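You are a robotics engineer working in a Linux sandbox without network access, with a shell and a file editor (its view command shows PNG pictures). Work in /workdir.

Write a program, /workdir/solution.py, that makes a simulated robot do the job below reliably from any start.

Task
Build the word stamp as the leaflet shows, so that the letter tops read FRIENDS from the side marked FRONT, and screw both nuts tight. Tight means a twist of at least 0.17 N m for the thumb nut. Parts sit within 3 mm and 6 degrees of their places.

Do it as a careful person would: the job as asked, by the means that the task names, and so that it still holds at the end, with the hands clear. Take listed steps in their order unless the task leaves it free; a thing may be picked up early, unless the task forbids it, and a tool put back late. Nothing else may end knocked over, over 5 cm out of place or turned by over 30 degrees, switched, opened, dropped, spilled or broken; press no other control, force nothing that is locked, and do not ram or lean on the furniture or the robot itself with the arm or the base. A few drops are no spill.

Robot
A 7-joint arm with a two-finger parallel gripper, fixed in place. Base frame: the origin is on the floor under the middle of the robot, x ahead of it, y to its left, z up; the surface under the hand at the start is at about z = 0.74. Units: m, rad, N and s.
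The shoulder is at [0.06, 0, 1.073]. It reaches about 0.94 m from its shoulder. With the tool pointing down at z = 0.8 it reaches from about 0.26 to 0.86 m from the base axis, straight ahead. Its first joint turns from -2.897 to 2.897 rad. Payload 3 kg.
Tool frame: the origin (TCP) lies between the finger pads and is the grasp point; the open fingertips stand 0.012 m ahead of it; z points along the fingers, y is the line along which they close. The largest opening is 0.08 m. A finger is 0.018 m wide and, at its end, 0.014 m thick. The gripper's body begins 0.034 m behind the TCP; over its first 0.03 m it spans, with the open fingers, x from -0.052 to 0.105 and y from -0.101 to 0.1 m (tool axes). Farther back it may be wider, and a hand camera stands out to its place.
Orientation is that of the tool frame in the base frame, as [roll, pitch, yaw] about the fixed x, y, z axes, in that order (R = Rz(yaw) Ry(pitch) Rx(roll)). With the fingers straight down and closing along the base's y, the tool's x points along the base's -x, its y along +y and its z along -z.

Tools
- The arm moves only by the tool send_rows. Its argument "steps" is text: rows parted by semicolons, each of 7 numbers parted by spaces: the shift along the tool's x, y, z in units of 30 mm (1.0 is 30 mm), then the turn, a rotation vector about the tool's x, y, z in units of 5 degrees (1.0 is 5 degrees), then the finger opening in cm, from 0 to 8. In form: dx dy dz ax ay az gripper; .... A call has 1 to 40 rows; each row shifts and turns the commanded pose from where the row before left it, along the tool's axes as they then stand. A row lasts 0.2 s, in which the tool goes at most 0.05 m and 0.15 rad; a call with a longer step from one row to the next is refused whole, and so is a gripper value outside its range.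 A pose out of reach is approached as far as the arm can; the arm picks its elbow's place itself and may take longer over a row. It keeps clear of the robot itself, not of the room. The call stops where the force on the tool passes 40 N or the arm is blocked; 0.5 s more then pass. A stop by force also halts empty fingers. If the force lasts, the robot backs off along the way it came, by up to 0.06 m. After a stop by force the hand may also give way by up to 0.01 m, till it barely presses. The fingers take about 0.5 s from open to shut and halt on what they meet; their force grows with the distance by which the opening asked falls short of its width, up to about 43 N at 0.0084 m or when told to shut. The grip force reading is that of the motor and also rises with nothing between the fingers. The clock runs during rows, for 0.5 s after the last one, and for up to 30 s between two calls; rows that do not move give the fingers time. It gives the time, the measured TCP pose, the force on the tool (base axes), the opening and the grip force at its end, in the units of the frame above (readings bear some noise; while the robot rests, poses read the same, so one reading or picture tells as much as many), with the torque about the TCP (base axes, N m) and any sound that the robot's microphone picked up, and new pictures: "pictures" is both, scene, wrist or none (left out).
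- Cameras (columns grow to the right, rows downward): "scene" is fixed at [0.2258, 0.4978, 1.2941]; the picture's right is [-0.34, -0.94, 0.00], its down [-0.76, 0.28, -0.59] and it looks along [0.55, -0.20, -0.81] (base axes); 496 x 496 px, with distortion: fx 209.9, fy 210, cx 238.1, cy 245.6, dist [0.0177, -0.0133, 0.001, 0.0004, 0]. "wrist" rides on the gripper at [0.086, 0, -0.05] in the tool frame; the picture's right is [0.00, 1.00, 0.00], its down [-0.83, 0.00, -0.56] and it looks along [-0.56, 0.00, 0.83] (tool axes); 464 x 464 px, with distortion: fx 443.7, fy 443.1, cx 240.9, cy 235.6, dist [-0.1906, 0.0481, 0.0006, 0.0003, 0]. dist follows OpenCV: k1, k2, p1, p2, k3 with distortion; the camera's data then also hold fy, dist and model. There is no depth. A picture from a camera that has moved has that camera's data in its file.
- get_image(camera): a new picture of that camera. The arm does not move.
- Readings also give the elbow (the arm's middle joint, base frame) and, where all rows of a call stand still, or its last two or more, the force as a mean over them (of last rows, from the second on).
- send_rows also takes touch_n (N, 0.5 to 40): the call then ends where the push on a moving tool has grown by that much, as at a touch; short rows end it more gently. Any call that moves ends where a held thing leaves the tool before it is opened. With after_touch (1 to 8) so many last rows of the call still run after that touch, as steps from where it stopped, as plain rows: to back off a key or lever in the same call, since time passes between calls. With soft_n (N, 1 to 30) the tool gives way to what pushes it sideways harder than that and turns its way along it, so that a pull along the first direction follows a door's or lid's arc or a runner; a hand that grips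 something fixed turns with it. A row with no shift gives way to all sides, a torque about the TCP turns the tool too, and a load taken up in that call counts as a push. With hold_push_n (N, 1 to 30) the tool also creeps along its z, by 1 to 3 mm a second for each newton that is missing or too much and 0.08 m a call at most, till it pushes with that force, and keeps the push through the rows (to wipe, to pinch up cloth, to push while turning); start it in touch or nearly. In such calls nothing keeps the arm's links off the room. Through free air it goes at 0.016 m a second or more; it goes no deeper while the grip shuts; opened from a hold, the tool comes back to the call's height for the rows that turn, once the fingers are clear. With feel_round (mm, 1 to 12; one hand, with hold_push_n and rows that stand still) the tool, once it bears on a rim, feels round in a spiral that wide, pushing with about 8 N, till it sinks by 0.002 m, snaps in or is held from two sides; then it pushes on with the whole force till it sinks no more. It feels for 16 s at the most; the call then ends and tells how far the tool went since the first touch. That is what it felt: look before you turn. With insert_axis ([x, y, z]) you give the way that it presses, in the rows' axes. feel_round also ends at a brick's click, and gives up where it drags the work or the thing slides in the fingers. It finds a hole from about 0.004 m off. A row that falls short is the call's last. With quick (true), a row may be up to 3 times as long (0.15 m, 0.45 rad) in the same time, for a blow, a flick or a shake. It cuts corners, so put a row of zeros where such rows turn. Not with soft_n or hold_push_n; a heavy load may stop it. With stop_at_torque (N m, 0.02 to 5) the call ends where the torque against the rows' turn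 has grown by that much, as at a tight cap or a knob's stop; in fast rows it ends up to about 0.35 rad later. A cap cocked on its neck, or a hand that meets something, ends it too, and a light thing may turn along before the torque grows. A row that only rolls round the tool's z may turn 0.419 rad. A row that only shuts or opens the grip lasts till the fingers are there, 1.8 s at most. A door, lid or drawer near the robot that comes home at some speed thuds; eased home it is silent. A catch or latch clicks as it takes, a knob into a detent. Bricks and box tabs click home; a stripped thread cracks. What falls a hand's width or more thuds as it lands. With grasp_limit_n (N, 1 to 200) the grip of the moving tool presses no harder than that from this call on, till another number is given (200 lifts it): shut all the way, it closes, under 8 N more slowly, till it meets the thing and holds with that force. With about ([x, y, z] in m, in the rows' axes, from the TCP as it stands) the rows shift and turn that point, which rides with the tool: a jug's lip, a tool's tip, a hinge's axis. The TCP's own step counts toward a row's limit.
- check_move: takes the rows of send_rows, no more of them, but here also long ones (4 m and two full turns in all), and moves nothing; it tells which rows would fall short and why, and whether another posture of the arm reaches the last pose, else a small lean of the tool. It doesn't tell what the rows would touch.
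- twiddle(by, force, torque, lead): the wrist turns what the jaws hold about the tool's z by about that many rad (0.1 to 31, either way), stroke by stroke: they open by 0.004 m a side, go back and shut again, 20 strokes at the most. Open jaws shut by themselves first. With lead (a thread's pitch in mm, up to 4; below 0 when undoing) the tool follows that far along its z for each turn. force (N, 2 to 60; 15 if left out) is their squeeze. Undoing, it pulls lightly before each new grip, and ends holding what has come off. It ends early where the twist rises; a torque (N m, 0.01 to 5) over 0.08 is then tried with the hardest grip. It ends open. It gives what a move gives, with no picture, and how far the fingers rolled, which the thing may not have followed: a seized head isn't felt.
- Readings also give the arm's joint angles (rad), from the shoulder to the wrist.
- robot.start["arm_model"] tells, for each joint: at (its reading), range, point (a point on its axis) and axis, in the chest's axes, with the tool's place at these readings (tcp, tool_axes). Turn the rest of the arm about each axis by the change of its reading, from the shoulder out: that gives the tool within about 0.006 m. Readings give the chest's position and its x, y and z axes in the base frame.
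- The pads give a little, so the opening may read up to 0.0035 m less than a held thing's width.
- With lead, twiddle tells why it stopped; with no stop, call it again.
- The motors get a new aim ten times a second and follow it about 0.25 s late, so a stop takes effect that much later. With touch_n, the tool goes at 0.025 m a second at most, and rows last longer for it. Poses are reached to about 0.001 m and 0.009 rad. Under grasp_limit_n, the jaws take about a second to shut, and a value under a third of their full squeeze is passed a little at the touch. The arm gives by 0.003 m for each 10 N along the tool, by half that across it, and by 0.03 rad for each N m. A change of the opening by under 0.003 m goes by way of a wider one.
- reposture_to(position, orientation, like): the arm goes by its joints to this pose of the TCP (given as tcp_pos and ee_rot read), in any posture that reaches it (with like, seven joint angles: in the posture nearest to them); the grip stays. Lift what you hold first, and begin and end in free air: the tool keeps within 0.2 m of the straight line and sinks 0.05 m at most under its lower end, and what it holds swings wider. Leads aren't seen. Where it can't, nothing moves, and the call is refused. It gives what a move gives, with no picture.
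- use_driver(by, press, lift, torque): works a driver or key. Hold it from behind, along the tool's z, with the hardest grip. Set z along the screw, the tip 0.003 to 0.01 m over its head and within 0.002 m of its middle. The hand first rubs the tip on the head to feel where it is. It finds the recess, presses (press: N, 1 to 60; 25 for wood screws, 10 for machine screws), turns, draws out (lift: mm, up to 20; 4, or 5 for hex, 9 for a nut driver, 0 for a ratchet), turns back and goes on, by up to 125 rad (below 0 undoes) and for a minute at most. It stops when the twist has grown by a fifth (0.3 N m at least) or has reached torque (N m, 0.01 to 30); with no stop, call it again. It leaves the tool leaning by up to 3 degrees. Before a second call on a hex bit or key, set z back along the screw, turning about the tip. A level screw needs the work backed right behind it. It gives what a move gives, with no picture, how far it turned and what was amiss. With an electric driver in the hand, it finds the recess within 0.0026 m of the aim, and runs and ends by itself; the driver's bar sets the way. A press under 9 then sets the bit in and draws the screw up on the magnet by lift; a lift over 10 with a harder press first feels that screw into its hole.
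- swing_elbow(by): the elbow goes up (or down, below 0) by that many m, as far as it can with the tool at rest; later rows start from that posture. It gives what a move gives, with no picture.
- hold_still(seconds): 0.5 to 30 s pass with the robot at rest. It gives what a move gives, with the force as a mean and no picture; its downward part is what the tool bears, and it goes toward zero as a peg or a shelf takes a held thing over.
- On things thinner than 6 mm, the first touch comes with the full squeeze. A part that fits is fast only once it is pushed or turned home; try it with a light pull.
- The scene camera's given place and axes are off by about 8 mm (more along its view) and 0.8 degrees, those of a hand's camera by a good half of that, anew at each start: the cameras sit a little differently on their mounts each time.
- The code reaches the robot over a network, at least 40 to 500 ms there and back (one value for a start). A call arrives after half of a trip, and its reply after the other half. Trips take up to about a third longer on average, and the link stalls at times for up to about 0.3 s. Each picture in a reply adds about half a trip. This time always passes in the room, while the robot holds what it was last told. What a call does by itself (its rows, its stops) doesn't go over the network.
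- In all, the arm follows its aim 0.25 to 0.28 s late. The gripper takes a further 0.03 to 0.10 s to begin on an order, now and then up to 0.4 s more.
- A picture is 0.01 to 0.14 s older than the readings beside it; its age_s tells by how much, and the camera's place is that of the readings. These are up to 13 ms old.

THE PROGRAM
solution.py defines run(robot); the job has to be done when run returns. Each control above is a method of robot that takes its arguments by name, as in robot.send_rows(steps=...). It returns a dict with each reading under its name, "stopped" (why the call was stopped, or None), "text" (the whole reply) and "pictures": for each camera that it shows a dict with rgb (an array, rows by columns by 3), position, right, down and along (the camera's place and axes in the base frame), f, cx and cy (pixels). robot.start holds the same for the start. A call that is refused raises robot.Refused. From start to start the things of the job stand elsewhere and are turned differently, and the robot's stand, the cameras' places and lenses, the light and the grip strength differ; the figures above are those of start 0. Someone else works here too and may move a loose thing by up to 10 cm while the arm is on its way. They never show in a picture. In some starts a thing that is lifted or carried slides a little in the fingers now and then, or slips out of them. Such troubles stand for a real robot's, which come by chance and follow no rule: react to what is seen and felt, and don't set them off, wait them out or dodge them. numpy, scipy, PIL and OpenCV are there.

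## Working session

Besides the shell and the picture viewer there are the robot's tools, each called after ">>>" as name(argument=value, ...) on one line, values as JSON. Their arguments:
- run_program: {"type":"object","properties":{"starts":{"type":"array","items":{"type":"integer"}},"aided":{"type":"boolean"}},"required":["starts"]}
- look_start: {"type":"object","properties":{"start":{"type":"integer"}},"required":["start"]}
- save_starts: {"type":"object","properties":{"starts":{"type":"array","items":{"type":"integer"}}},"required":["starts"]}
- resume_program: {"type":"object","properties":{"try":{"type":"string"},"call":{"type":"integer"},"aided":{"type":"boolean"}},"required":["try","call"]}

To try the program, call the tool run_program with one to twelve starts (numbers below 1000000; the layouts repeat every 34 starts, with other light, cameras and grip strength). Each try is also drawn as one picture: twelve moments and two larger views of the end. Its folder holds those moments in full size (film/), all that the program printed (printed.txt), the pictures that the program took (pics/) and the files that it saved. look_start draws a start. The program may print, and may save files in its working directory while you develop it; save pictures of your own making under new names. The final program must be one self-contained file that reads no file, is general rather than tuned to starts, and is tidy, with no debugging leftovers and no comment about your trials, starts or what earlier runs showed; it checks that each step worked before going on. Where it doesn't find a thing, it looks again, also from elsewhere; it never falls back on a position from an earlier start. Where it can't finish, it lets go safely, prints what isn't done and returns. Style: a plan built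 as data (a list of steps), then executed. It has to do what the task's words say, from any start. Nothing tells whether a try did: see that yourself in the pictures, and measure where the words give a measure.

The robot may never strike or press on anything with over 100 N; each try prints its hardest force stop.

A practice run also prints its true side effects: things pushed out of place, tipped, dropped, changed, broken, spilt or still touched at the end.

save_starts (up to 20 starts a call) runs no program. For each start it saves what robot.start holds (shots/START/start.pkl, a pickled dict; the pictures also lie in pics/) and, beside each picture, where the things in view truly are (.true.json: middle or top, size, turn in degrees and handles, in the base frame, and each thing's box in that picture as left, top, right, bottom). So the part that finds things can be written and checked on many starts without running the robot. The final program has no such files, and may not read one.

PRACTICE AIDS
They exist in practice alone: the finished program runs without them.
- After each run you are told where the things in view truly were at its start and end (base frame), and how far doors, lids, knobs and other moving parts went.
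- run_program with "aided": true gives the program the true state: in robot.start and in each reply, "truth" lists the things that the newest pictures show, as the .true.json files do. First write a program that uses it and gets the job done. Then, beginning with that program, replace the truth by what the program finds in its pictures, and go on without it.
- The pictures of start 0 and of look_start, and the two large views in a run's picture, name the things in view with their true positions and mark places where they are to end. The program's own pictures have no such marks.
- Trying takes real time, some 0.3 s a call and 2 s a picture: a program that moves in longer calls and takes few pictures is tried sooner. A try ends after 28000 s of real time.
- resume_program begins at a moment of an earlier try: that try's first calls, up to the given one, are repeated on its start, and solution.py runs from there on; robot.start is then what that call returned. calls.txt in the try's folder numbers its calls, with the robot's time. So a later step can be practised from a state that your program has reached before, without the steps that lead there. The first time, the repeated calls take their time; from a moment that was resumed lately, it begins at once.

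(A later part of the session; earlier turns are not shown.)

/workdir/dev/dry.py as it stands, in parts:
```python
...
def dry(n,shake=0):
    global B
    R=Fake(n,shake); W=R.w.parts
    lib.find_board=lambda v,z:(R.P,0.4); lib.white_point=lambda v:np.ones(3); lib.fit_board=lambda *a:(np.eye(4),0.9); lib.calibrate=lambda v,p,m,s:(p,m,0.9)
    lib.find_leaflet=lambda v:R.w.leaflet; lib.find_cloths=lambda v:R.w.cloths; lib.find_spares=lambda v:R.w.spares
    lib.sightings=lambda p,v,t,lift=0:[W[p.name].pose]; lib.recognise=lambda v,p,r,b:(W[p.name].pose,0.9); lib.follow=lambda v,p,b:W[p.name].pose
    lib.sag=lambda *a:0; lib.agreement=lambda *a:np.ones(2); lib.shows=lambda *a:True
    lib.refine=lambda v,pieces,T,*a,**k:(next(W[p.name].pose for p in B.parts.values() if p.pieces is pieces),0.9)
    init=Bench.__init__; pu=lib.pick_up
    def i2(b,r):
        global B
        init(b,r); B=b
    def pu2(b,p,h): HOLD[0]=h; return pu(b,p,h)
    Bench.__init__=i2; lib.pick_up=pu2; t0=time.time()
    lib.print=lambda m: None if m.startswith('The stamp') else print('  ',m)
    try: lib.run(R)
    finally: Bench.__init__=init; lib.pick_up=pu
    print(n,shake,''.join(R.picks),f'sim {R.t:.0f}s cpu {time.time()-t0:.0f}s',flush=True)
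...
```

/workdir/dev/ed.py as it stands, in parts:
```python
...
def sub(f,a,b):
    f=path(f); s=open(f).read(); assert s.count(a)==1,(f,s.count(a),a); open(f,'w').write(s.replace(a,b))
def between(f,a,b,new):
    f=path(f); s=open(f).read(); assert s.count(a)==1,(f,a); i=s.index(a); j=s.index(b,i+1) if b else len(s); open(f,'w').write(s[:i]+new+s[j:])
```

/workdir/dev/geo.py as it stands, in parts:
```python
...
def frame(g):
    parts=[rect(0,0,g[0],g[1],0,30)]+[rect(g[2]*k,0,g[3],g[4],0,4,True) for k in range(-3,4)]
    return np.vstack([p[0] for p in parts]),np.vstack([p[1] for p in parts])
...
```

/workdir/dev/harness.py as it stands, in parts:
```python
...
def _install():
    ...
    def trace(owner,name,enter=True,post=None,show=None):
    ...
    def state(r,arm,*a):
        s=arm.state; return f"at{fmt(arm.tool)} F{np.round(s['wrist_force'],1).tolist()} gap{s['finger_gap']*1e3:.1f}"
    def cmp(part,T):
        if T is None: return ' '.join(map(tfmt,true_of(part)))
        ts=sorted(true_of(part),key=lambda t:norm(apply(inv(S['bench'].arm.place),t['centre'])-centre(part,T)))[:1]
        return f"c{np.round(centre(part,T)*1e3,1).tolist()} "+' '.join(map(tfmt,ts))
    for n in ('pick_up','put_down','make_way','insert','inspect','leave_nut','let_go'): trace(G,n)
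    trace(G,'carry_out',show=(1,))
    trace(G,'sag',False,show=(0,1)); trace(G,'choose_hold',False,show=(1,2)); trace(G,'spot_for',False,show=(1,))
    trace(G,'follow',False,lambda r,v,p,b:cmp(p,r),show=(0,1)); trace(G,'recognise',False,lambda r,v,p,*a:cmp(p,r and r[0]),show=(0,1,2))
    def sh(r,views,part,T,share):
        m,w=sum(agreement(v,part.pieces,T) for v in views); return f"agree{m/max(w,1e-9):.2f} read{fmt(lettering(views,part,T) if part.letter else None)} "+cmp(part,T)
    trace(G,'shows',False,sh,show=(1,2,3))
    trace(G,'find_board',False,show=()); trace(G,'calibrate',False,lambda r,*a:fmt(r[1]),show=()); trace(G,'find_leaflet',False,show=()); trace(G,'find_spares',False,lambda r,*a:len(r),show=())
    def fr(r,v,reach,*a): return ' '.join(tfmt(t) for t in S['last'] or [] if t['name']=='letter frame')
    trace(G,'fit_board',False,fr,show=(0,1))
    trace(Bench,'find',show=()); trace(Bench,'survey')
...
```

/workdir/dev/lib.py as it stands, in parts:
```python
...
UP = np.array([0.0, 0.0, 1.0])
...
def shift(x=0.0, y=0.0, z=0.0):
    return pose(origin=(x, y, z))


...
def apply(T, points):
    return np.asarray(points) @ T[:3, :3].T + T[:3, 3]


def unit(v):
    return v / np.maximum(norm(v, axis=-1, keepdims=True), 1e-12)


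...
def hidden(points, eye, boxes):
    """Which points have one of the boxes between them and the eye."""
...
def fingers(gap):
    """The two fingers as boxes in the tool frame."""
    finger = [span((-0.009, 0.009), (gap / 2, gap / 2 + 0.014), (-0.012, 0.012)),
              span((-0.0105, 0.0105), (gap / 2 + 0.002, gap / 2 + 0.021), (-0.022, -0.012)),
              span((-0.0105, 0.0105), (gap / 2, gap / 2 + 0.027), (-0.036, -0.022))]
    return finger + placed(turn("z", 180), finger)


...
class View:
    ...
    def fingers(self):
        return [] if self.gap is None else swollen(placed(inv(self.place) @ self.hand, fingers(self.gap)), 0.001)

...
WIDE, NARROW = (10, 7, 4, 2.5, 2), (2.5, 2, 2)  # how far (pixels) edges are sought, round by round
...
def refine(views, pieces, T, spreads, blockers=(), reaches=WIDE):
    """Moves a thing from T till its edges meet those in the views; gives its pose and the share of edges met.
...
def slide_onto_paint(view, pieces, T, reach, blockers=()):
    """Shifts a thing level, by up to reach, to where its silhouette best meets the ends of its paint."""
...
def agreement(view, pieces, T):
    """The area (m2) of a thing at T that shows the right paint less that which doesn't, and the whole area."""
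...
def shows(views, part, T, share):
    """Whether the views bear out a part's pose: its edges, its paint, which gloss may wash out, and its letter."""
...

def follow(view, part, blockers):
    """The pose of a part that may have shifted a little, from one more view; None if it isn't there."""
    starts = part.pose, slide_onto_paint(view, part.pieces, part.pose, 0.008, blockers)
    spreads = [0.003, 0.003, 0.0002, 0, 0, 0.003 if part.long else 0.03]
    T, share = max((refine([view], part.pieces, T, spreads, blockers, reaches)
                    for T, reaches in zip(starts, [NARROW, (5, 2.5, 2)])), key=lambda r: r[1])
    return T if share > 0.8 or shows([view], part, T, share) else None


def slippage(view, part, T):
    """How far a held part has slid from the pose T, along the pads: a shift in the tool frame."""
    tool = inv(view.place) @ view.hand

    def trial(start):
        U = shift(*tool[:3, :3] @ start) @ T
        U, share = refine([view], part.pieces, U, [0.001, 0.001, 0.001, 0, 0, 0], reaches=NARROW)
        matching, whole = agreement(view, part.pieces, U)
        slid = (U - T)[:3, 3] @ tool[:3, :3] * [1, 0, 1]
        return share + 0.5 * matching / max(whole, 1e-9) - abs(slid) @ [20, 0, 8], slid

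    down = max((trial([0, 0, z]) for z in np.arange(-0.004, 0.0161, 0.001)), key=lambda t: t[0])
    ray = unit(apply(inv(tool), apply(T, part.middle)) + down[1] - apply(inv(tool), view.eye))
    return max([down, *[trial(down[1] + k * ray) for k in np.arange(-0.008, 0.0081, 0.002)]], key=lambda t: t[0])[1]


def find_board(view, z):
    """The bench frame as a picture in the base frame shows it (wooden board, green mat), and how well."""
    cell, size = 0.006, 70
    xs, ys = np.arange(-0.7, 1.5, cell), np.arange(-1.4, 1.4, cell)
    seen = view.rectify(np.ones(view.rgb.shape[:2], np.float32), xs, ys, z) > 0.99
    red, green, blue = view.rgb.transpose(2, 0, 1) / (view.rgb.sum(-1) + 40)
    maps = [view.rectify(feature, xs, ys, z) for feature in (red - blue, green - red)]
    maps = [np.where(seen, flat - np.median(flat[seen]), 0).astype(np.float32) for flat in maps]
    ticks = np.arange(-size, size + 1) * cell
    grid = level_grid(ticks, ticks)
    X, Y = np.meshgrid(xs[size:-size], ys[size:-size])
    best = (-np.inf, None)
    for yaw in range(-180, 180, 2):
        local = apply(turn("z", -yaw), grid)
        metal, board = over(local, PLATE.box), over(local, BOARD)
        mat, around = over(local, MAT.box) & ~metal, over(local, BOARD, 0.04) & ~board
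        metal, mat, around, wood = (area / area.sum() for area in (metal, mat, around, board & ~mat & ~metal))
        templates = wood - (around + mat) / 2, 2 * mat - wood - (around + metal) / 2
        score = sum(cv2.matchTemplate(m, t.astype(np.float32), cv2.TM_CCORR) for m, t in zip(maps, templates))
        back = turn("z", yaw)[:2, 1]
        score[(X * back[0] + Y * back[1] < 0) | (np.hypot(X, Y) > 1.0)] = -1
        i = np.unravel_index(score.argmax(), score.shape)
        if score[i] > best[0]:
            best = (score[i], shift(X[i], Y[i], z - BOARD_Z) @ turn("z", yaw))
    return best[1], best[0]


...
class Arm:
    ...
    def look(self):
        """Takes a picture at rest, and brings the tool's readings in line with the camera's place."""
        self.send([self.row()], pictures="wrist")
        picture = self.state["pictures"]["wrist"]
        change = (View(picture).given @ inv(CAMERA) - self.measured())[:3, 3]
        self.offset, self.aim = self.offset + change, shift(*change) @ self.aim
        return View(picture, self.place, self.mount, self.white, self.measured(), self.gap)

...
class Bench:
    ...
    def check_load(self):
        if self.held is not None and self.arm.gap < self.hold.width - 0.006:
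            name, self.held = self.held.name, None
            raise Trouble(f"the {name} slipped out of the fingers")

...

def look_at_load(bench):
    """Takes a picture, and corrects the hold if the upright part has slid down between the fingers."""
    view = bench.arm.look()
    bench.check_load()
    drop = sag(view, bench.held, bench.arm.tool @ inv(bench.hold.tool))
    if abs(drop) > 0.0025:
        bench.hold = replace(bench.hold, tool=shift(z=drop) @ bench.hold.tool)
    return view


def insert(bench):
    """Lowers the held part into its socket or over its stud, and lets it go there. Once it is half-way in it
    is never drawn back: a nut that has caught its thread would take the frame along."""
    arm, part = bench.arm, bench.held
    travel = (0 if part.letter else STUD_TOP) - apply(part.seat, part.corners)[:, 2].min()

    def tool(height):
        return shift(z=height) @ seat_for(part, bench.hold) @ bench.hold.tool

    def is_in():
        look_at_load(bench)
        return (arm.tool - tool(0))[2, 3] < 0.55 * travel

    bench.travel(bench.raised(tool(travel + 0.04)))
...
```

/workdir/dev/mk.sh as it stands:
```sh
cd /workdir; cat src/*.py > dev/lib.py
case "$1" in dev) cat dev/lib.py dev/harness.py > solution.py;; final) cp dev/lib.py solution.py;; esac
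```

```bash
cd /workdir; sed -n 392,500p runs/018_start154/log.txt | cut -c1-210
```

```text
  911.4   < settle  [281.5 -32.0 -14.6 h152.4 t180.0]  = None at[281.5 -32.0 -14.4 h152.2 t179.9] F[0.2, 0.0, -0.5] gap35.5 
  913.2   < grip  0  = None at[282.0 -32.1 -14.6 h152.2 t179.9] F[1.3, -0.2, 0.5] gap20.0 
  914.9   < nudge  (0 0 0.0200) 0.0050  = None at[281.7 -32.0 5.5 h152.2 t179.9] F[0.0, 0.0, 0.6] gap20.0 
  916.3  > insert  
  920.8   look v98 held c[92.8, -0.2, 92.3] T<91.8 4.9 92.5 y68 t3> [92.8 -0.2 99.8 h-135.0 t0.1]
  920.8   MOVED green letter peg T<-1.2 0.5 -0.5 y0 t0> T<-0.2 3.5 -0.5 y0 t0>
  920.8   MOVED blue letter peg T<37.8 0.7 -0.5 y0 t0> T<38.8 3.7 -0.5 y0 t0>
  920.8   MOVED word stamp board T<-1.3 35.5 -21.5 y0 t0> T<-0.3 38.5 -21.5 y0 t0>
  920.8   < sag v98 right nut  = -0.0023  
  920.8   < fit_board v98 0.0120  = ([0.9 3.1 -0.2 h0.3 t0.0] 0.8102) T<-0.2 2.5 15.5 y0 t0> 
  927.2   < settle  [92.0 0.5 68.0 h-90.0 t180.0]  = None at[92.1 0.4 68.8 h-89.8 t179.9] F[0.0, -0.7, -0.6] gap20.0 
  928.1   look v99 held c[92.1, 0.1, 61.0] T<90.9 5.3 61.5 y69 t3> [92.1 0.1 68.5 h-134.8 t0.1]
  928.1   < sag v99 right nut  = -0.0034  
  928.1   < fit_board v99 0.0020  = ([-0.1 -0.1 0.0 h0.0 t0.0] 0.7921) T<-1.1 -0.5 15.5 y-0 t0> 
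  933.3   < settle  [92.0 0.5 64.6 h-90.0 t180.0]  = None at[92.2 0.6 64.2 h-89.8 t179.9] F[-0.4, -0.6, -0.1] gap20.0 
  934.8    STOP send stopped in row 5: the force on the tool changed by as much as was asked; the commanded pos  at[92.2 0.6 60.3 h-89.8 t179.9] F[0.4, -0.4, 0.5] gap20.0
  934.8   < nudge  (0 0 -0.0175) 0.0020 touch_n=3 = stopped in row 5: the force on the tool changed by as much as was asked; the commanded pos at[92.2 0.6 60.3 h-89.8 t179.9] F[0.4, -0.4, 0.5] gap20.0 
  935.7   look v100 held c[91.9, -0.2, 56.2] T<91.0 5.4 53.5 y69 t3> [91.9 -0.2 63.7 h-134.8 t0.1]
  935.7   < sag v100 right nut  = 0.0010  
  942.1    STOP send stopped in row 10: it sank and bears again, or is held from two sides; the commanded pose   at[91.5 4.2 55.0 h-89.8 t179.9] F[0.6, 0.1, 0.0] gap20.0
  942.1   < feel  0.0040  = None at[91.5 4.2 55.0 h-89.8 t179.9] F[0.6, 0.1, 0.0] gap20.0 
  943.0   look v101 held c[91.6, 3.8, 51.0] T<90.1 9.4 48.5 y68 t1> [91.6 3.8 58.5 h-134.8 t0.1]
  943.0   < sag v101 right nut  = 0.0007  
  944.9   < nudge  (0 0 0.0150)  = None at[91.6 4.0 70.3 h-89.8 t179.9] F[0.2, 0.2, -0.2] gap20.0 
  946.9   < settle  [92.0 0.5 64.6 h-90.0 t180.0]  = None at[92.0 0.6 64.2 h-89.8 t179.9] F[0.3, -0.9, -0.1] gap20.0 
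  947.7   look v102 held c[91.9, -0.1, 59.9] T<91.0 5.4 57.5 y68 t1> [91.9 -0.1 67.4 h-134.8 t0.1]
  947.7   < sag v102 right nut  = -0.0001  
  947.7   < fit_board v102 0.0020  = ([-0.2 -0.3 0.1 h0.0 t0.0] 0.8010) T<-1.0 0.6 15.5 y-0 t0> 
  950.2   < settle  [92.0 0.5 64.6 h-90.0 t180.0]  = None at[92.1 0.7 64.1 h-89.8 t179.9] F[0.0, -0.5, -0.4] gap20.0 
  952.0    STOP send stopped in row 5: the force on the tool changed by as much as was asked; the commanded pos  at[92.0 0.6 60.0 h-89.8 t179.9] F[-0.7, 1.1, 0.8] gap20.0
  952.0   < nudge  (0 0 -0.0175) 0.0020 touch_n=3 = stopped in row 5: the force on the tool changed by as much as was asked; the commanded pos at[92.0 0.6 60.0 h-89.8 t179.9] F[-0.7, 1.1, 0.8] gap20.0 
  952.8   look v103 held c[92.2, 0.2, 56.0] T<91.2 5.6 53.5 y68 t1> [92.2 0.3 63.5 h-134.8 t0.1]
  952.8   < sag v103 right nut  = -0.0001  
  959.4    STOP send stopped in row 10: it sank and bears again, or is held from two sides; the commanded pose   at[90.8 4.8 54.9 h-89.8 t179.9] F[-0.5, -0.2, 1.4] gap20.0
  959.4   < feel  0.0040  = None at[90.8 4.8 54.9 h-89.8 t179.9] F[-0.5, -0.2, 1.4] gap20.0 
  960.2   look v104 held c[90.8, 4.3, 50.6] T<89.2 9.6 47.5 y68 t1> [90.8 4.3 58.1 h-134.8 t0.1]
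  960.2   < sag v104 right nut  = 0.0001  
  962.1   < nudge  (0 0 0.0150)  = None at[90.7 4.7 68.9 h-89.8 t179.9] F[0.2, -1.1, -0.3] gap20.0 
  962.1  ! insert Trouble('the right nut does not go into its place')
  962.1  PRINT put the right nut on its stud: the right nut does not go into its place
  962.1  > put_down  
  962.1   < spot_for right nut  = [120.0 -170.0 -39.0 h120.0 t0.0]  
  975.6   < settle  [120.5 -170.1 -12.4 h165.0 t180.0]  = None at[120.8 -170.4 -12.7 h165.2 t179.8] F[0.1, 0.5, -0.8] gap20.0 
  978.3    STOP send stopped in row 10: the force on the tool changed by as much as was asked; the commanded po  at[120.0 -171.0 -24.0 h165.2 t179.8] F[-0.3, 1.3, 1.0] gap20.0
  978.3   < nudge  (0 0 -0.0165) 0.0015 touch_n=2 = stopped in row 10: the force on the tool changed by as much as was asked; the commanded po at[120.0 -171.0 -24.0 h165.2 t179.8] F[-0.3, 1.3, 1.0] gap20.0 
  978.3   > let_go  0.0356 
  979.7    < grip  0.0356  = None at[120.0 -171.0 -24.0 h165.2 t179.8] F[-0.5, -0.1, 0.9] gap35.9 
  984.1   < grip  0.0800  = None at[121.2 -171.6 57.4 h165.2 t179.8] F[-0.3, 0.0, -0.2] gap79.9 
  992.6    < shows right nut [124.1 -172.0 -23.8 h-47.3 t1.1] 0.9485  = True agree0.63 readNone c[124.0, -171.8, -31.3] T<122.7 -171.5 -31.5 y-37 t0> 
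  992.6   < recognise (v105 v106) right nut [120.0 -170.0 -24.0 h120.0 t0.0]  = ([124.0 -171.9 -23.8 h-47.3 t0.0] 0.9485) c[124.0, -171.9, -31.3] T<122.7 -171.5 -31.5 y-37 t0> 
  992.6  < choose_hold right nut True  = Hold(c0.4 w22 o36 fits1 rest0 [0.0 0.0 0.0 h180.0 t180.0])  
  992.6  > pick_up  right nut Hold(c0.4 w22 o36 fits1 rest0 [0.0 0.0 0.0 h180.0 t180.0]) 
  998.5   < grip  0.0356  = None at[126.3 -170.0 89.5 h0.0 t170.0] F[-0.3, 0.4, 0.3] gap35.5 
 1007.8    < shows right nut [123.8 -171.2 -23.4 h-47.3 t0.0] 0.7917  = True agree0.81 readNone c[123.8, -171.2, -30.9] T<122.7 -171.5 -31.5 y-37 t0> 
 1007.8   < follow v107 right nut  = [123.8 -171.2 -23.4 h-47.3 t0.0] c[123.8, -171.2, -30.9] T<122.7 -171.5 -31.5 y-37 t0> 
 1012.0   < settle  [123.8 -171.2 -23.4 h132.7 t180.0]  = None at[123.7 -171.2 -23.6 h132.7 t179.9] F[-0.9, 0.2, -0.1] gap35.5 
 1013.4   < grip  0  = None at[123.7 -171.2 -23.7 h132.7 t179.9] F[-0.8, -0.4, 0.2] gap21.3 
 1015.1   < nudge  (0 0 0.0200) 0.0050  = None at[124.3 -170.5 -3.6 h132.7 t179.9] F[-0.1, 1.1, -0.4] gap21.3 
 1016.8  > insert  
 1020.9   STOP swing the held thing left the tool; the commanded pose is now the measured one  at[93.1 -3.0 99.5 h-91.6 t179.8] F[-0.8, 0.2, -0.5] gap0.0
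 1020.9  ! insert Trouble('the right nut slipped out of the fingers')
 1020.9  PRINT put the right nut on its stud: the right nut slipped out of the fingers
 1020.9  > find  
 1020.9   > survey  
 1022.6    < grip  0.0800  = None at[93.1 -3.0 99.6 h-91.6 t179.7] F[0.3, -0.2, -0.7] gap80.0 
 1043.5   < survey  = (v108 v109 v110 v111)  
 1052.8    < shows right nut [109.0 -41.6 -7.2 h-81.2 t1.7] 0.9632  = True agree0.71 readNone c[108.8, -41.4, -14.7] T<108.1 -41.5 -14.5 y76 t1> 
 1052.8   < recognise (v114 v115) right nut [111.0 -42.0 -7.0 h0.0 t0.0]  = ([108.9 -41.5 -7.2 h-81.1 t0.0] 0.9632) c[108.9, -41.5, -14.7] T<108.1 -41.5 -14.5 y76 t1> 
 1052.8  < choose_hold right nut True  = Hold(c0.4 w22 o36 fits1 rest0 [0.0 0.0 0.0 h180.0 t180.0])  
 1052.8  > pick_up  right nut Hold(c0.4 w22 o36 fits1 rest0 [0.0 0.0 0.0 h180.0 t180.0]) 
 1058.4   < grip  0.0356  = None at[116.8 -39.8 106.3 h20.0 t170.1] F[0.6, 0.9, 0.8] gap35.7 
 1064.5    < shows right nut [109.6 -41.6 -7.2 h-81.0 t0.0] 0.7500  = False agree-0.90 readNone c[109.6, -41.6, -14.7] T<108.1 -41.5 -14.5 y76 t1> 
 1064.5   < follow v116 right nut  = None T<-92.8 0.1 41.5 y69 t0> T<108.1 -41.5 -14.5 y76 t1> 
 1067.7   < grip  0.0800  = None at[108.3 -41.3 84.0 h98.9 t179.9] F[-0.2, -1.1, -0.4] gap79.7 
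 1082.1    < shows right nut [109.0 -41.7 -7.1 h-32.6 t1.9] 0.9412  = True agree0.81 readNone c[108.9, -41.6, -14.6] T<108.1 -41.5 -14.5 y76 t1> 
 1082.1   < recognise (v117 v118) right nut [108.9 -41.5 -7.2 h-81.1 t0.0]  = ([108.9 -41.6 -7.1 h-32.7 t0.0] 0.9412) c[108.9, -41.6, -14.6] T<108.1 -41.5 -14.5 y76 t1> 
 1082.1  ! pick_up Trouble('the right nut is not where it was seen')
 1082.1  PRINT put the right nut on its stud: the right nut is not where it was seen
 1082.1  < choose_hold right nut True  = Hold(c1.8 w22 o36 fits1 rest0 [0.0 0.0 3.0 h150.0 t180.0])  
 1082.1  > pick_up  right nut Hold(c1.8 w22 o36 fits1 rest0 [0.0 0.0 3.0 h150.0 t180.0]) 
 1088.2   < grip  0.0356  = None at[114.6 -38.7 105.9 h19.8 t170.0] F[0.2, 0.1, -0.2] gap35.8 
 1098.5    < shows right nut [108.9 -41.5 -7.1 h-32.7 t0.0] 0.7692  = False agree-0.64 readNone c[108.9, -41.5, -14.6] T<108.1 -41.5 -14.5 y76 t1> 
 1098.5   < follow v119 right nut  = None T<-92.8 0.1 41.5 y69 t0> T<108.1 -41.5 -14.5 y76 t1> 
 1102.0   < grip  0.0800  = None at[108.4 -41.8 84.2 h117.2 t179.9] F[-0.3, -0.5, 0.0] gap79.8 
 1112.3    < shows right nut [109.0 -41.8 -7.4 h49.6 t1.7] 0.9632  = True agree0.83 readNone c[108.9, -41.7, -14.9] T<108.1 -41.5 -14.5 y76 t1> 
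 1112.3   < recognise (v120 v121) right nut [108.9 -41.6 -7.1 h-32.7 t0.0]  = ([108.9 -41.7 -7.4 h49.6 t0.0] 0.9632) c[108.9, -41.7, -14.9] T<108.1 -41.5 -14.5 y76 t1> 
 1112.3  ! pick_up Trouble('the right nut is not where it was seen')
 1112.3  PRINT put the right nut on its stud: the right nut is not where it was seen
 1112.3  < choose_hold right nut True  = Hold(c2.4 w22 o36 fits1 rest0 [0.0 0.0 0.0 h45.0 t180.0])  
 1112.3  > pick_up  right nut Hold(c2.4 w22 o36 fits1 rest0 [0.0 0.0 0.0 h45.0 t180.0]) 
 1118.2   < grip  0.0356  = None at[114.4 -39.1 105.6 h20.2 t170.1] F[-0.3, -0.2, 0.3] gap35.6 
 1124.5    < shows right nut [109.5 -41.8 -7.4 h49.5 t0.0] 0.7188  = False agree-0.57 readNone c[109.5, -41.8, -14.9] T<108.1 -41.5 -14.5 y76 t1> 
 1124.5   < follow v122 right nut  = None T<-92.8 0.1 41.5 y69 t0> T<108.1 -41.5 -14.5 y76 t1> 
 1127.8   < grip  0.0800  = None at[108.1 -42.1 85.4 h94.6 t179.8] F[0.2, 0.3, 0.2] gap79.5 
 1140.0    < shows right nut [109.1 -41.7 -7.2 h27.3 t1.6] 0.9338  = True agree0.78 readNone c[109.0, -41.5, -14.7] T<108.1 -41.5 -14.5 y76 t1> 
 1140.0   < recognise (v123 v124) right nut [108.9 -41.7 -7.4 h49.6 t0.0]  = ([109.0 -41.5 -7.2 h27.3 t0.0] 0.9338) c[109.0, -41.5, -14.7] T<108.1 -41.5 -14.5 y76 t1> 
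 1140.0  ! pick_up Trouble('the right nut is not where it was seen')
 1140.0  PRINT put the right nut on its stud: the right nut is not where it was seen
 1140.0  < choose_hold right nut True  = Hold(c3.9 w22 o36 fits1 rest0 [0.0 0.0 3.0 h90.0 t180.0])  
 1140.0  > pick_up  right nut Hold(c3.9 w22 o36 fits1 rest0 [0.0 0.0 3.0 h90.0 t180.0]) 
 1146.4   < grip  0.0356  = None at[114.8 -39.5 106.2 h20.1 t170.0] F[-0.9, -0.2, -0.1] gap35.2 
 1156.8    < shows right nut [108.9 -41.6 -7.2 h27.3 t0.0] 0.7333  = False agree-0.61 readNone c[108.9, -41.6, -14.7] T<108.1 -41.5 -14.5 y76 t1> 
 1156.8   < follow v125 right nut  = None T<-92.8 0.1 41.5 y69 t0> T<108.1 -41.5 -14.5 y76 t1> 
 1159.8   < grip  0.0800  = None at[108.5 -41.6 84.2 h117.4 t179.8] F[-1.4, 0.1, -0.1] gap80.3 
 1170.0    < shows right nut [109.1 -41.6 -6.9 h-97.8 t1.2] 0.9630  = True agree0.79 readNone c[109.0, -41.5, -14.4] T<108.1 -41.5 -14.5 y76 t1> 
 1170.0   < recognise (v126 v127) right nut [109.0 -41.5 -7.2 h27.3 t0.0]  = ([109.0 -41.5 -6.9 h-97.8 t0.0] 0.9630) c[109.0, -41.5, -14.4] T<108.1 -41.5 -14.5 y76 t1> 
 1170.0  ! pick_up Trouble('the right nut is not where it was seen')
 1170.0  PRINT put the right nut on its stud: the right nut is not where it was seen
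 1170.0  < choose_hold right nut True  = Hold(c4.2 w22 o36 fits1 rest0 [0.0 0.0 0.0 h-165.0 t180.0])  
```

```bash
cd /workdir; sed -n 355,440p runs/018_start195/log.txt | cut -c1-210
```

```text
  813.3   < settle  [200.0 -39.8 -11.9 h96.5 t180.0]  = None at[200.9 -40.0 -11.9 h96.4 t179.9] F[0.2, -1.4, -0.3] gap36.0 
  814.6   < grip  0  = None at[200.8 -39.9 -11.8 h96.6 t179.9] F[-0.7, 0.2, -0.9] gap20.5 
  816.2   < nudge  (0 0 0.0200) 0.0050  = None at[200.1 -38.9 7.7 h96.6 t179.9] F[0.0, -0.2, -0.4] gap20.5 
  817.7  > insert  
  826.6   look v99 held c[-92.3, -0.9, 91.8] T<-93.1 0.7 92.6 y-24 t0> [-92.3 -0.8 99.3 h74.8 t0.1]
  826.6   < sag v99 left nut  = -0.0004  
  826.6   < fit_board v99 0.0120  = ([0.3 0.2 -0.1 h0.0 t0.0] 0.8100) T<-1.1 1.6 15.6 y-0 t0> 
  831.2   < settle  [-92.0 0.2 71.1 h-90.0 t180.0]  = None at[-92.1 0.5 70.9 h-90.2 t179.9] F[0.8, -0.6, -0.2] gap19.7 
  832.0   look v100 held c[-91.9, 0.1, 60.2] T<-92.4 1.6 61.6 y-24 t0> [-91.9 0.1 67.7 h74.8 t0.1]
  832.0   < sag v100 left nut  = -0.0004  
  832.0   < fit_board v100 0.0020  = ([-0.4 0.0 -0.1 h-0.0 t0.0] 0.7897) T<-1.4 1.4 15.6 y-0 t0> 
  836.9   < settle  [-92.0 0.2 71.1 h-90.0 t180.0]  = None at[-91.8 0.1 72.0 h-90.2 t179.9] F[0.4, 0.8, 0.0] gap19.7 
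  839.0    STOP send stopped in row 8: the force on the tool changed by as much as was asked; the commanded pos  at[-91.5 -0.1 61.5 h-90.2 t179.9] F[0.1, -0.7, -0.4] gap19.7
  839.0   < nudge  (0 0 -0.0175) 0.0020 touch_n=3 = stopped in row 8: the force on the tool changed by as much as was asked; the commanded pos at[-91.5 -0.1 61.5 h-90.2 t179.9] F[0.1, -0.7, -0.4] gap19.7 
  839.8   look v101 held c[-91.5, 0.0, 50.9] T<-92.0 1.5 51.6 y-24 t0> [-91.5 0.1 58.4 h74.8 t0.1]
  839.8   < sag v101 left nut  = -0.0004  
  858.7   < feel  0.0040  = None at[-92.7 3.3 51.0 h-90.4 t179.6] F[-4.7, -6.9, 7.3] gap19.7 
  859.7   look v102 held c[-92.6, 3.2, 40.5] T<-93.0 4.5 42.6 y-23 t2> [-92.6 3.2 48.0 h74.6 t0.5]
  859.7   < sag v102 left nut  = -0.0014  
  859.7   > let_go  0.0316 
  862.9    < grip  0.0316  = None at[-92.3 3.2 51.1 h-90.4 t179.7] F[-0.3, 0.2, 0.4] gap31.5 
  864.4  > inspect  left nut 
  866.0   < grip  0.0800  = None at[-95.9 6.3 92.9 h-90.4 t179.3] F[-0.2, -0.4, -0.3] gap79.8 
  868.4   < fit_board v103 0.0120  = ([0.4 0.3 -0.1 h0.0 t0.0] 0.8686) T<-1.0 1.4 15.6 y-0 t0> 
  868.4   < shows left nut [-92.6 -0.4 49.8 h75.0 t0.5] 0.9853  = True agree0.87 readNone c[-92.6, -0.3, 42.3] T<-93.4 1.3 41.6 y-23 t0> 
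  868.4  < inspect  = 0.0008  
  868.4 < carry_out  = True  
  868.4 > carry_out put the right nut on its stud 
  868.4  < choose_hold right nut True  = Hold(c0.6 w22 o36 fits1 rest0 [0.0 0.0 3.0 h180.0 t180.0])  
  868.4  > pick_up  right nut Hold(c0.6 w22 o36 fits1 rest0 [0.0 0.0 3.0 h180.0 t180.0]) 
  872.6   < grip  0.0356  = None at[-74.5 -26.3 159.5 h-89.9 t179.8] F[1.1, -0.5, -0.2] gap35.5 
  878.8   < follow v104 right nut  = [289.1 -56.5 -14.9 h175.2 t0.0] c[289.1, -56.5, -22.4] T<288.5 -55.5 -22.4 y162 t0> 
  887.0   < settle  [289.1 -56.5 -11.9 h-4.8 t180.0]  = None at[287.9 -56.8 -11.2 h-4.8 t179.6] F[-0.3, -0.2, 0.6] gap35.5 
  888.4   < grip  0  = None at[288.3 -56.4 -11.6 h-4.8 t179.6] F[0.5, -0.3, -0.4] gap20.3 
  890.0   < nudge  (0 0 0.0200) 0.0050  = None at[287.7 -57.2 7.8 h-4.8 t179.6] F[0.4, 0.7, -0.3] gap0.4 
  890.8   STOP send stopped in row 1: the held thing left the tool; the commanded pose is now the measured one  at[288.1 -57.1 8.6 h-4.8 t179.5] F[0.0, -0.2, 0.6] gap0.4
  890.8  ! pick_up Trouble('the right nut slipped out of the fingers')
  890.8  PRINT put the right nut on its stud: the right nut slipped out of the fingers
  890.8  > find  
  890.8   > survey  
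  893.7    < grip  0.0800  = None at[288.8 -55.5 55.5 h-4.8 t179.6] F[-0.3, 0.2, 0.4] gap79.8 
  915.5   < survey  = (v105 v106 v107 v108)  
  924.2    < shows right nut [288.4 -57.5 -15.0 h77.6 t1.8] 0.8529  = True agree0.90 readNone c[288.3, -57.3, -22.5] T<287.5 -55.5 -22.4 y153 t0> 
  924.2   < recognise (v111 v112) right nut [285.0 -60.0 -7.0 h0.0 t0.0]  = ([288.3 -57.4 -15.0 h77.6 t0.0] 0.8529) c[288.3, -57.4, -22.5] T<287.5 -55.5 -22.4 y153 t0> 
  924.2  < choose_hold right nut True  = Hold(c0.5 w22 o36 fits1 rest0 [0.0 0.0 0.0 h-120.0 t180.0])  
  924.2  > pick_up  right nut Hold(c0.5 w22 o36 fits1 rest0 [0.0 0.0 0.0 h-120.0 t180.0]) 
  929.4   < grip  0.0356  = None at[301.8 -80.1 103.3 h-50.3 t179.8] F[0.9, 0.6, 0.6] gap35.5 
  933.1   < follow v113 right nut  = [289.0 -57.4 -14.6 h77.7 t0.0] c[289.0, -57.4, -22.1] T<287.5 -55.5 -22.4 y153 t0> 
  941.1   < settle  [289.0 -57.4 -14.6 h-42.3 t180.0]  = None at[289.0 -57.9 -13.3 h-42.3 t179.9] F[-0.4, -0.5, -0.2] gap35.5 
  942.5   < grip  0  = None at[288.6 -57.5 -13.6 h-42.3 t179.9] F[-0.8, 0.0, 1.1] gap19.9 
  944.1   < nudge  (0 0 0.0200) 0.0050  = None at[288.8 -57.3 7.4 h-42.3 t179.9] F[-0.6, 1.1, 0.0] gap19.9 
  945.6  > insert  
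  949.0   look v114 held c[92.3, 0.0, 92.4] T<91.6 1.9 89.6 y112 t0> [92.3 0.0 99.9 h29.8 t0.1]
  949.0   < sag v114 right nut  = 0.0027  
  949.0   < fit_board v114 0.0120  = ([-0.2 -0.7 -0.1 h0.0 t0.0] 0.8477) T<-1.4 1.1 15.6 y-0 t0> 
  957.3   < settle  [92.0 0.2 71.7 h-90.0 t180.0]  = None at[91.6 1.0 71.7 h-90.1 t179.4] F[0.1, -0.7, -0.3] gap19.8 
  958.1   look v115 held c[91.8, 0.7, 60.7] T<90.8 2.6 60.6 y112 t1> [91.9 0.7 68.2 h29.9 t0.6]
  958.1   < sag v115 right nut  = 0.0000  
  958.1   < fit_board v115 0.0020  = ([0.5 -0.1 -0.1 h0.0 t0.0] 0.8398) T<-1.2 1.8 15.6 y-0 t0> 
  963.1   < settle  [92.0 0.2 71.7 h-90.0 t180.0]  = None at[92.1 0.2 71.5 h-90.3 t179.9] F[0.3, 0.1, -0.4] gap19.8 
  965.1    STOP send stopped in row 7: the force on the tool changed by as much as was asked; the commanded pos  at[91.9 0.3 62.8 h-90.2 t179.9] F[0.0, 0.1, -0.3] gap19.8
  965.1   < nudge  (0 0 -0.0175) 0.0020 touch_n=3 = stopped in row 7: the force on the tool changed by as much as was asked; the commanded pos at[91.9 0.3 62.8 h-90.2 t179.9] F[0.0, 0.1, -0.3] gap19.8 
  965.9   look v116 held c[91.8, 0.7, 51.5] T<91.3 2.6 51.6 y112 t0> [91.8 0.7 59.0 h29.8 t0.0]
  965.9   < sag v116 right nut  = -0.0000  
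  984.8   < feel  0.0040  = None at[91.1 -4.3 52.8 h-90.3 t179.8] F[0.0, 2.1, 5.9] gap19.8 
  985.6   look v117 held c[91.3, -4.7, 41.4] T<90.3 -2.4 42.6 y112 t4> [91.3 -4.6 48.9 h29.7 t0.2]
  985.6   MOVED handle bar T<-2.7 1.8 34.6 y-0 t0> T<-1.7 -1.2 35.6 y-0 t4>
  985.6   MOVED letter frame T<-1.7 2.8 16.6 y-0 t0> T<-1.7 -0.2 17.6 y-0 t4>
  985.6   < sag v117 right nut  = -0.0017  
  985.6   > let_go  0.0316 
  988.3    < grip  0.0316  = None at[91.5 -4.3 52.6 h-90.4 t179.8] F[-0.1, 0.5, -1.4] gap31.5 
  989.9  > inspect  right nut 
  991.5   < grip  0.0800  = None at[92.7 -4.7 96.1 h-90.4 t179.8] F[0.6, -0.5, 0.5] gap79.9 
  993.7   MOVED handle bar T<-1.7 -1.2 35.6 y-0 t4> T<-1.7 2.8 34.6 y-0 t0>
  993.7   < fit_board v118 0.0120  = ([-0.4 0.3 0.0 h-0.1 t0.0] 0.9598) T<-1.7 1.8 15.6 y-0 t0> 
  993.7   < shows right nut [91.8 -0.6 49.4 h30.0 t0.5] 0.9706  = True agree0.89 readNone c[91.9, -0.5, 41.9] T<90.7 1.3 41.6 y112 t0> 
  993.7  < inspect  = 0.0004  
  993.7 < carry_out  = True  
  993.7 > carry_out run the nuts down 
  996.3  < grip  0.0360  = None at[73.9 -26.4 159.4 h-89.8 t179.9] F[-0.1, -0.1, -0.1] gap35.9 
 1000.6  < settle  [-92.0 0.0 50.0 h-90.0 t180.0]  = None at[-91.9 -0.2 49.9 h-89.8 t179.9] F[0.7, -0.1, 0.7] gap35.9 
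 1062.0  < twiddle  2.4500  = None at[-91.1 0.1 47.5 h-73.0 t179.0] F[0.1, -0.4, 0.4] gap31.9 None  1.0]] fingers rolled: 15.394 strokes: 7 
 1062.0  > leave_nut  left nut 2.4500 
 1062.0   > let_go  0.0360 
 1063.2    < grip  0.0360  = None at[-91.1 0.1 47.5 h-73.0 t179.0] F[0.4, 0.0, 0.1] gap36.0 
 1064.8   > inspect  left nut 
```

```bash
cd /workdir/dev; cat > e_tmp.py <<'EOF'
from ed import *
between('d_find.py','def follow(view','def find_board(','''def follow(view, part, blockers):
    """The pose of a part that may have shifted a little, from one more view; None if it isn't there.
    A part that other things hide is taken to lie as it was last seen."""
    if hidden(apply(part.pose, part.corners), view.eye, blockers).mean() > 0.6:
        return part.pose
    starts = part.pose, slide_onto_paint(view, part.pieces, part.pose, 0.008, blockers)
    spreads = [0.003, 0.003, 0.0002, 0, 0, 0.003 if part.long else 0.03]
    T, share = max((refine([view], part.pieces, T, spreads, blockers, reaches)
                    for T, reaches in zip(starts, [NARROW, (5, 2.5, 2)])), key=lambda r: r[1])
    return T if share > 0.8 or shows([view], part, T, share) else None


def slippage(view, part, T):
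    """How far a held part has slid between the pads from the pose T, as a shift in the tool frame.
    One picture tells this but roughly, above all across the fingers, so small slides count as none."""
    tool = inv(view.place) @ view.hand

    def trial(start, across):
        U = shift(*tool[:3, :3] @ start) @ T
        U, share = refine([view], part.pieces, U, [across, across, 0.001, 0, 0, 0], reaches=NARROW)
        matching, whole = agreement(view, part.pieces, U)
        slid = (U - T)[:3, 3] @ tool[:3, :3] * [1, 0, 1]
        return share + 0.5 * matching / max(whole, 1e-9) - abs(slid) @ [20, 0, 5], slid

    merit, down = max((trial(z * UP, 0.0002) for z in np.arange(-0.003, 0.0161, 0.001)), key=lambda t: t[0])
    ray = unit(apply(inv(tool), apply(T, part.middle)) + down - apply(inv(tool), view.eye))
    rival, aside = max((trial(down + k * ray, 0.001) for k in np.arange(-0.008, 0.0081, 0.002)), key=lambda t: t[0])
    if rival > merit and abs(aside[0]) > 0.004:
        return aside
    return down * UP * (abs(down[2]) > 0.0025)


''')
between('h_steps.py','def look_at_load','def insert(','''def look_at_load(bench):
    """Takes a picture, and corrects the hold if the upright part has slid between the fingers."""
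    view = bench.arm.look()
    bench.check_load()
    slid = slippage(view, bench.held, bench.arm.tool @ inv(bench.hold.tool))
    bench.hold = replace(bench.hold, tool=bench.hold.tool @ shift(*-slid))
    return view


''')
sub('h_steps.py','''    def is_in():
        look_at_load(bench)
        return (arm.tool - tool(0))[2, 3] < 0.55 * travel
''','''    def is_deep():
        return (arm.tool - tool(0))[2, 3] < 0.55 * travel

    def is_in():
        bench.check_load()
        if not is_deep():
            look_at_load(bench)
        return is_deep()
''')
sub('dev/harness.py',"trace(G,'sag',False,show=(0,1))","trace(G,'slippage',False,show=(0,1))")
sub('dev/dry.py',"lib.sag=lambda *a:0;","lib.slippage=lambda *a:np.zeros(3);")
EOF
python3 e_tmp.py && sh mk.sh dev && grep -n "sag" lib.py; OMP_NUM_THREADS=1 timeout 400 python3 dry.py 7:1 12:0 2>&1 | tail -20
```

```text
  touch at [-0.092  0.     0.045] gap 0.03 holding None
  touch at [-0.092  0.     0.045] gap 0.03 holding None
7 1 FFRIIEEENDShlr sim 1193s cpu 16s
  touch at [-0.092  0.     0.045] gap 0.03 holding None
  touch at [-0.092  0.     0.045] gap 0.03 holding None
12 0 FRRRIENDDShlr sim 1145s cpu 14s
```

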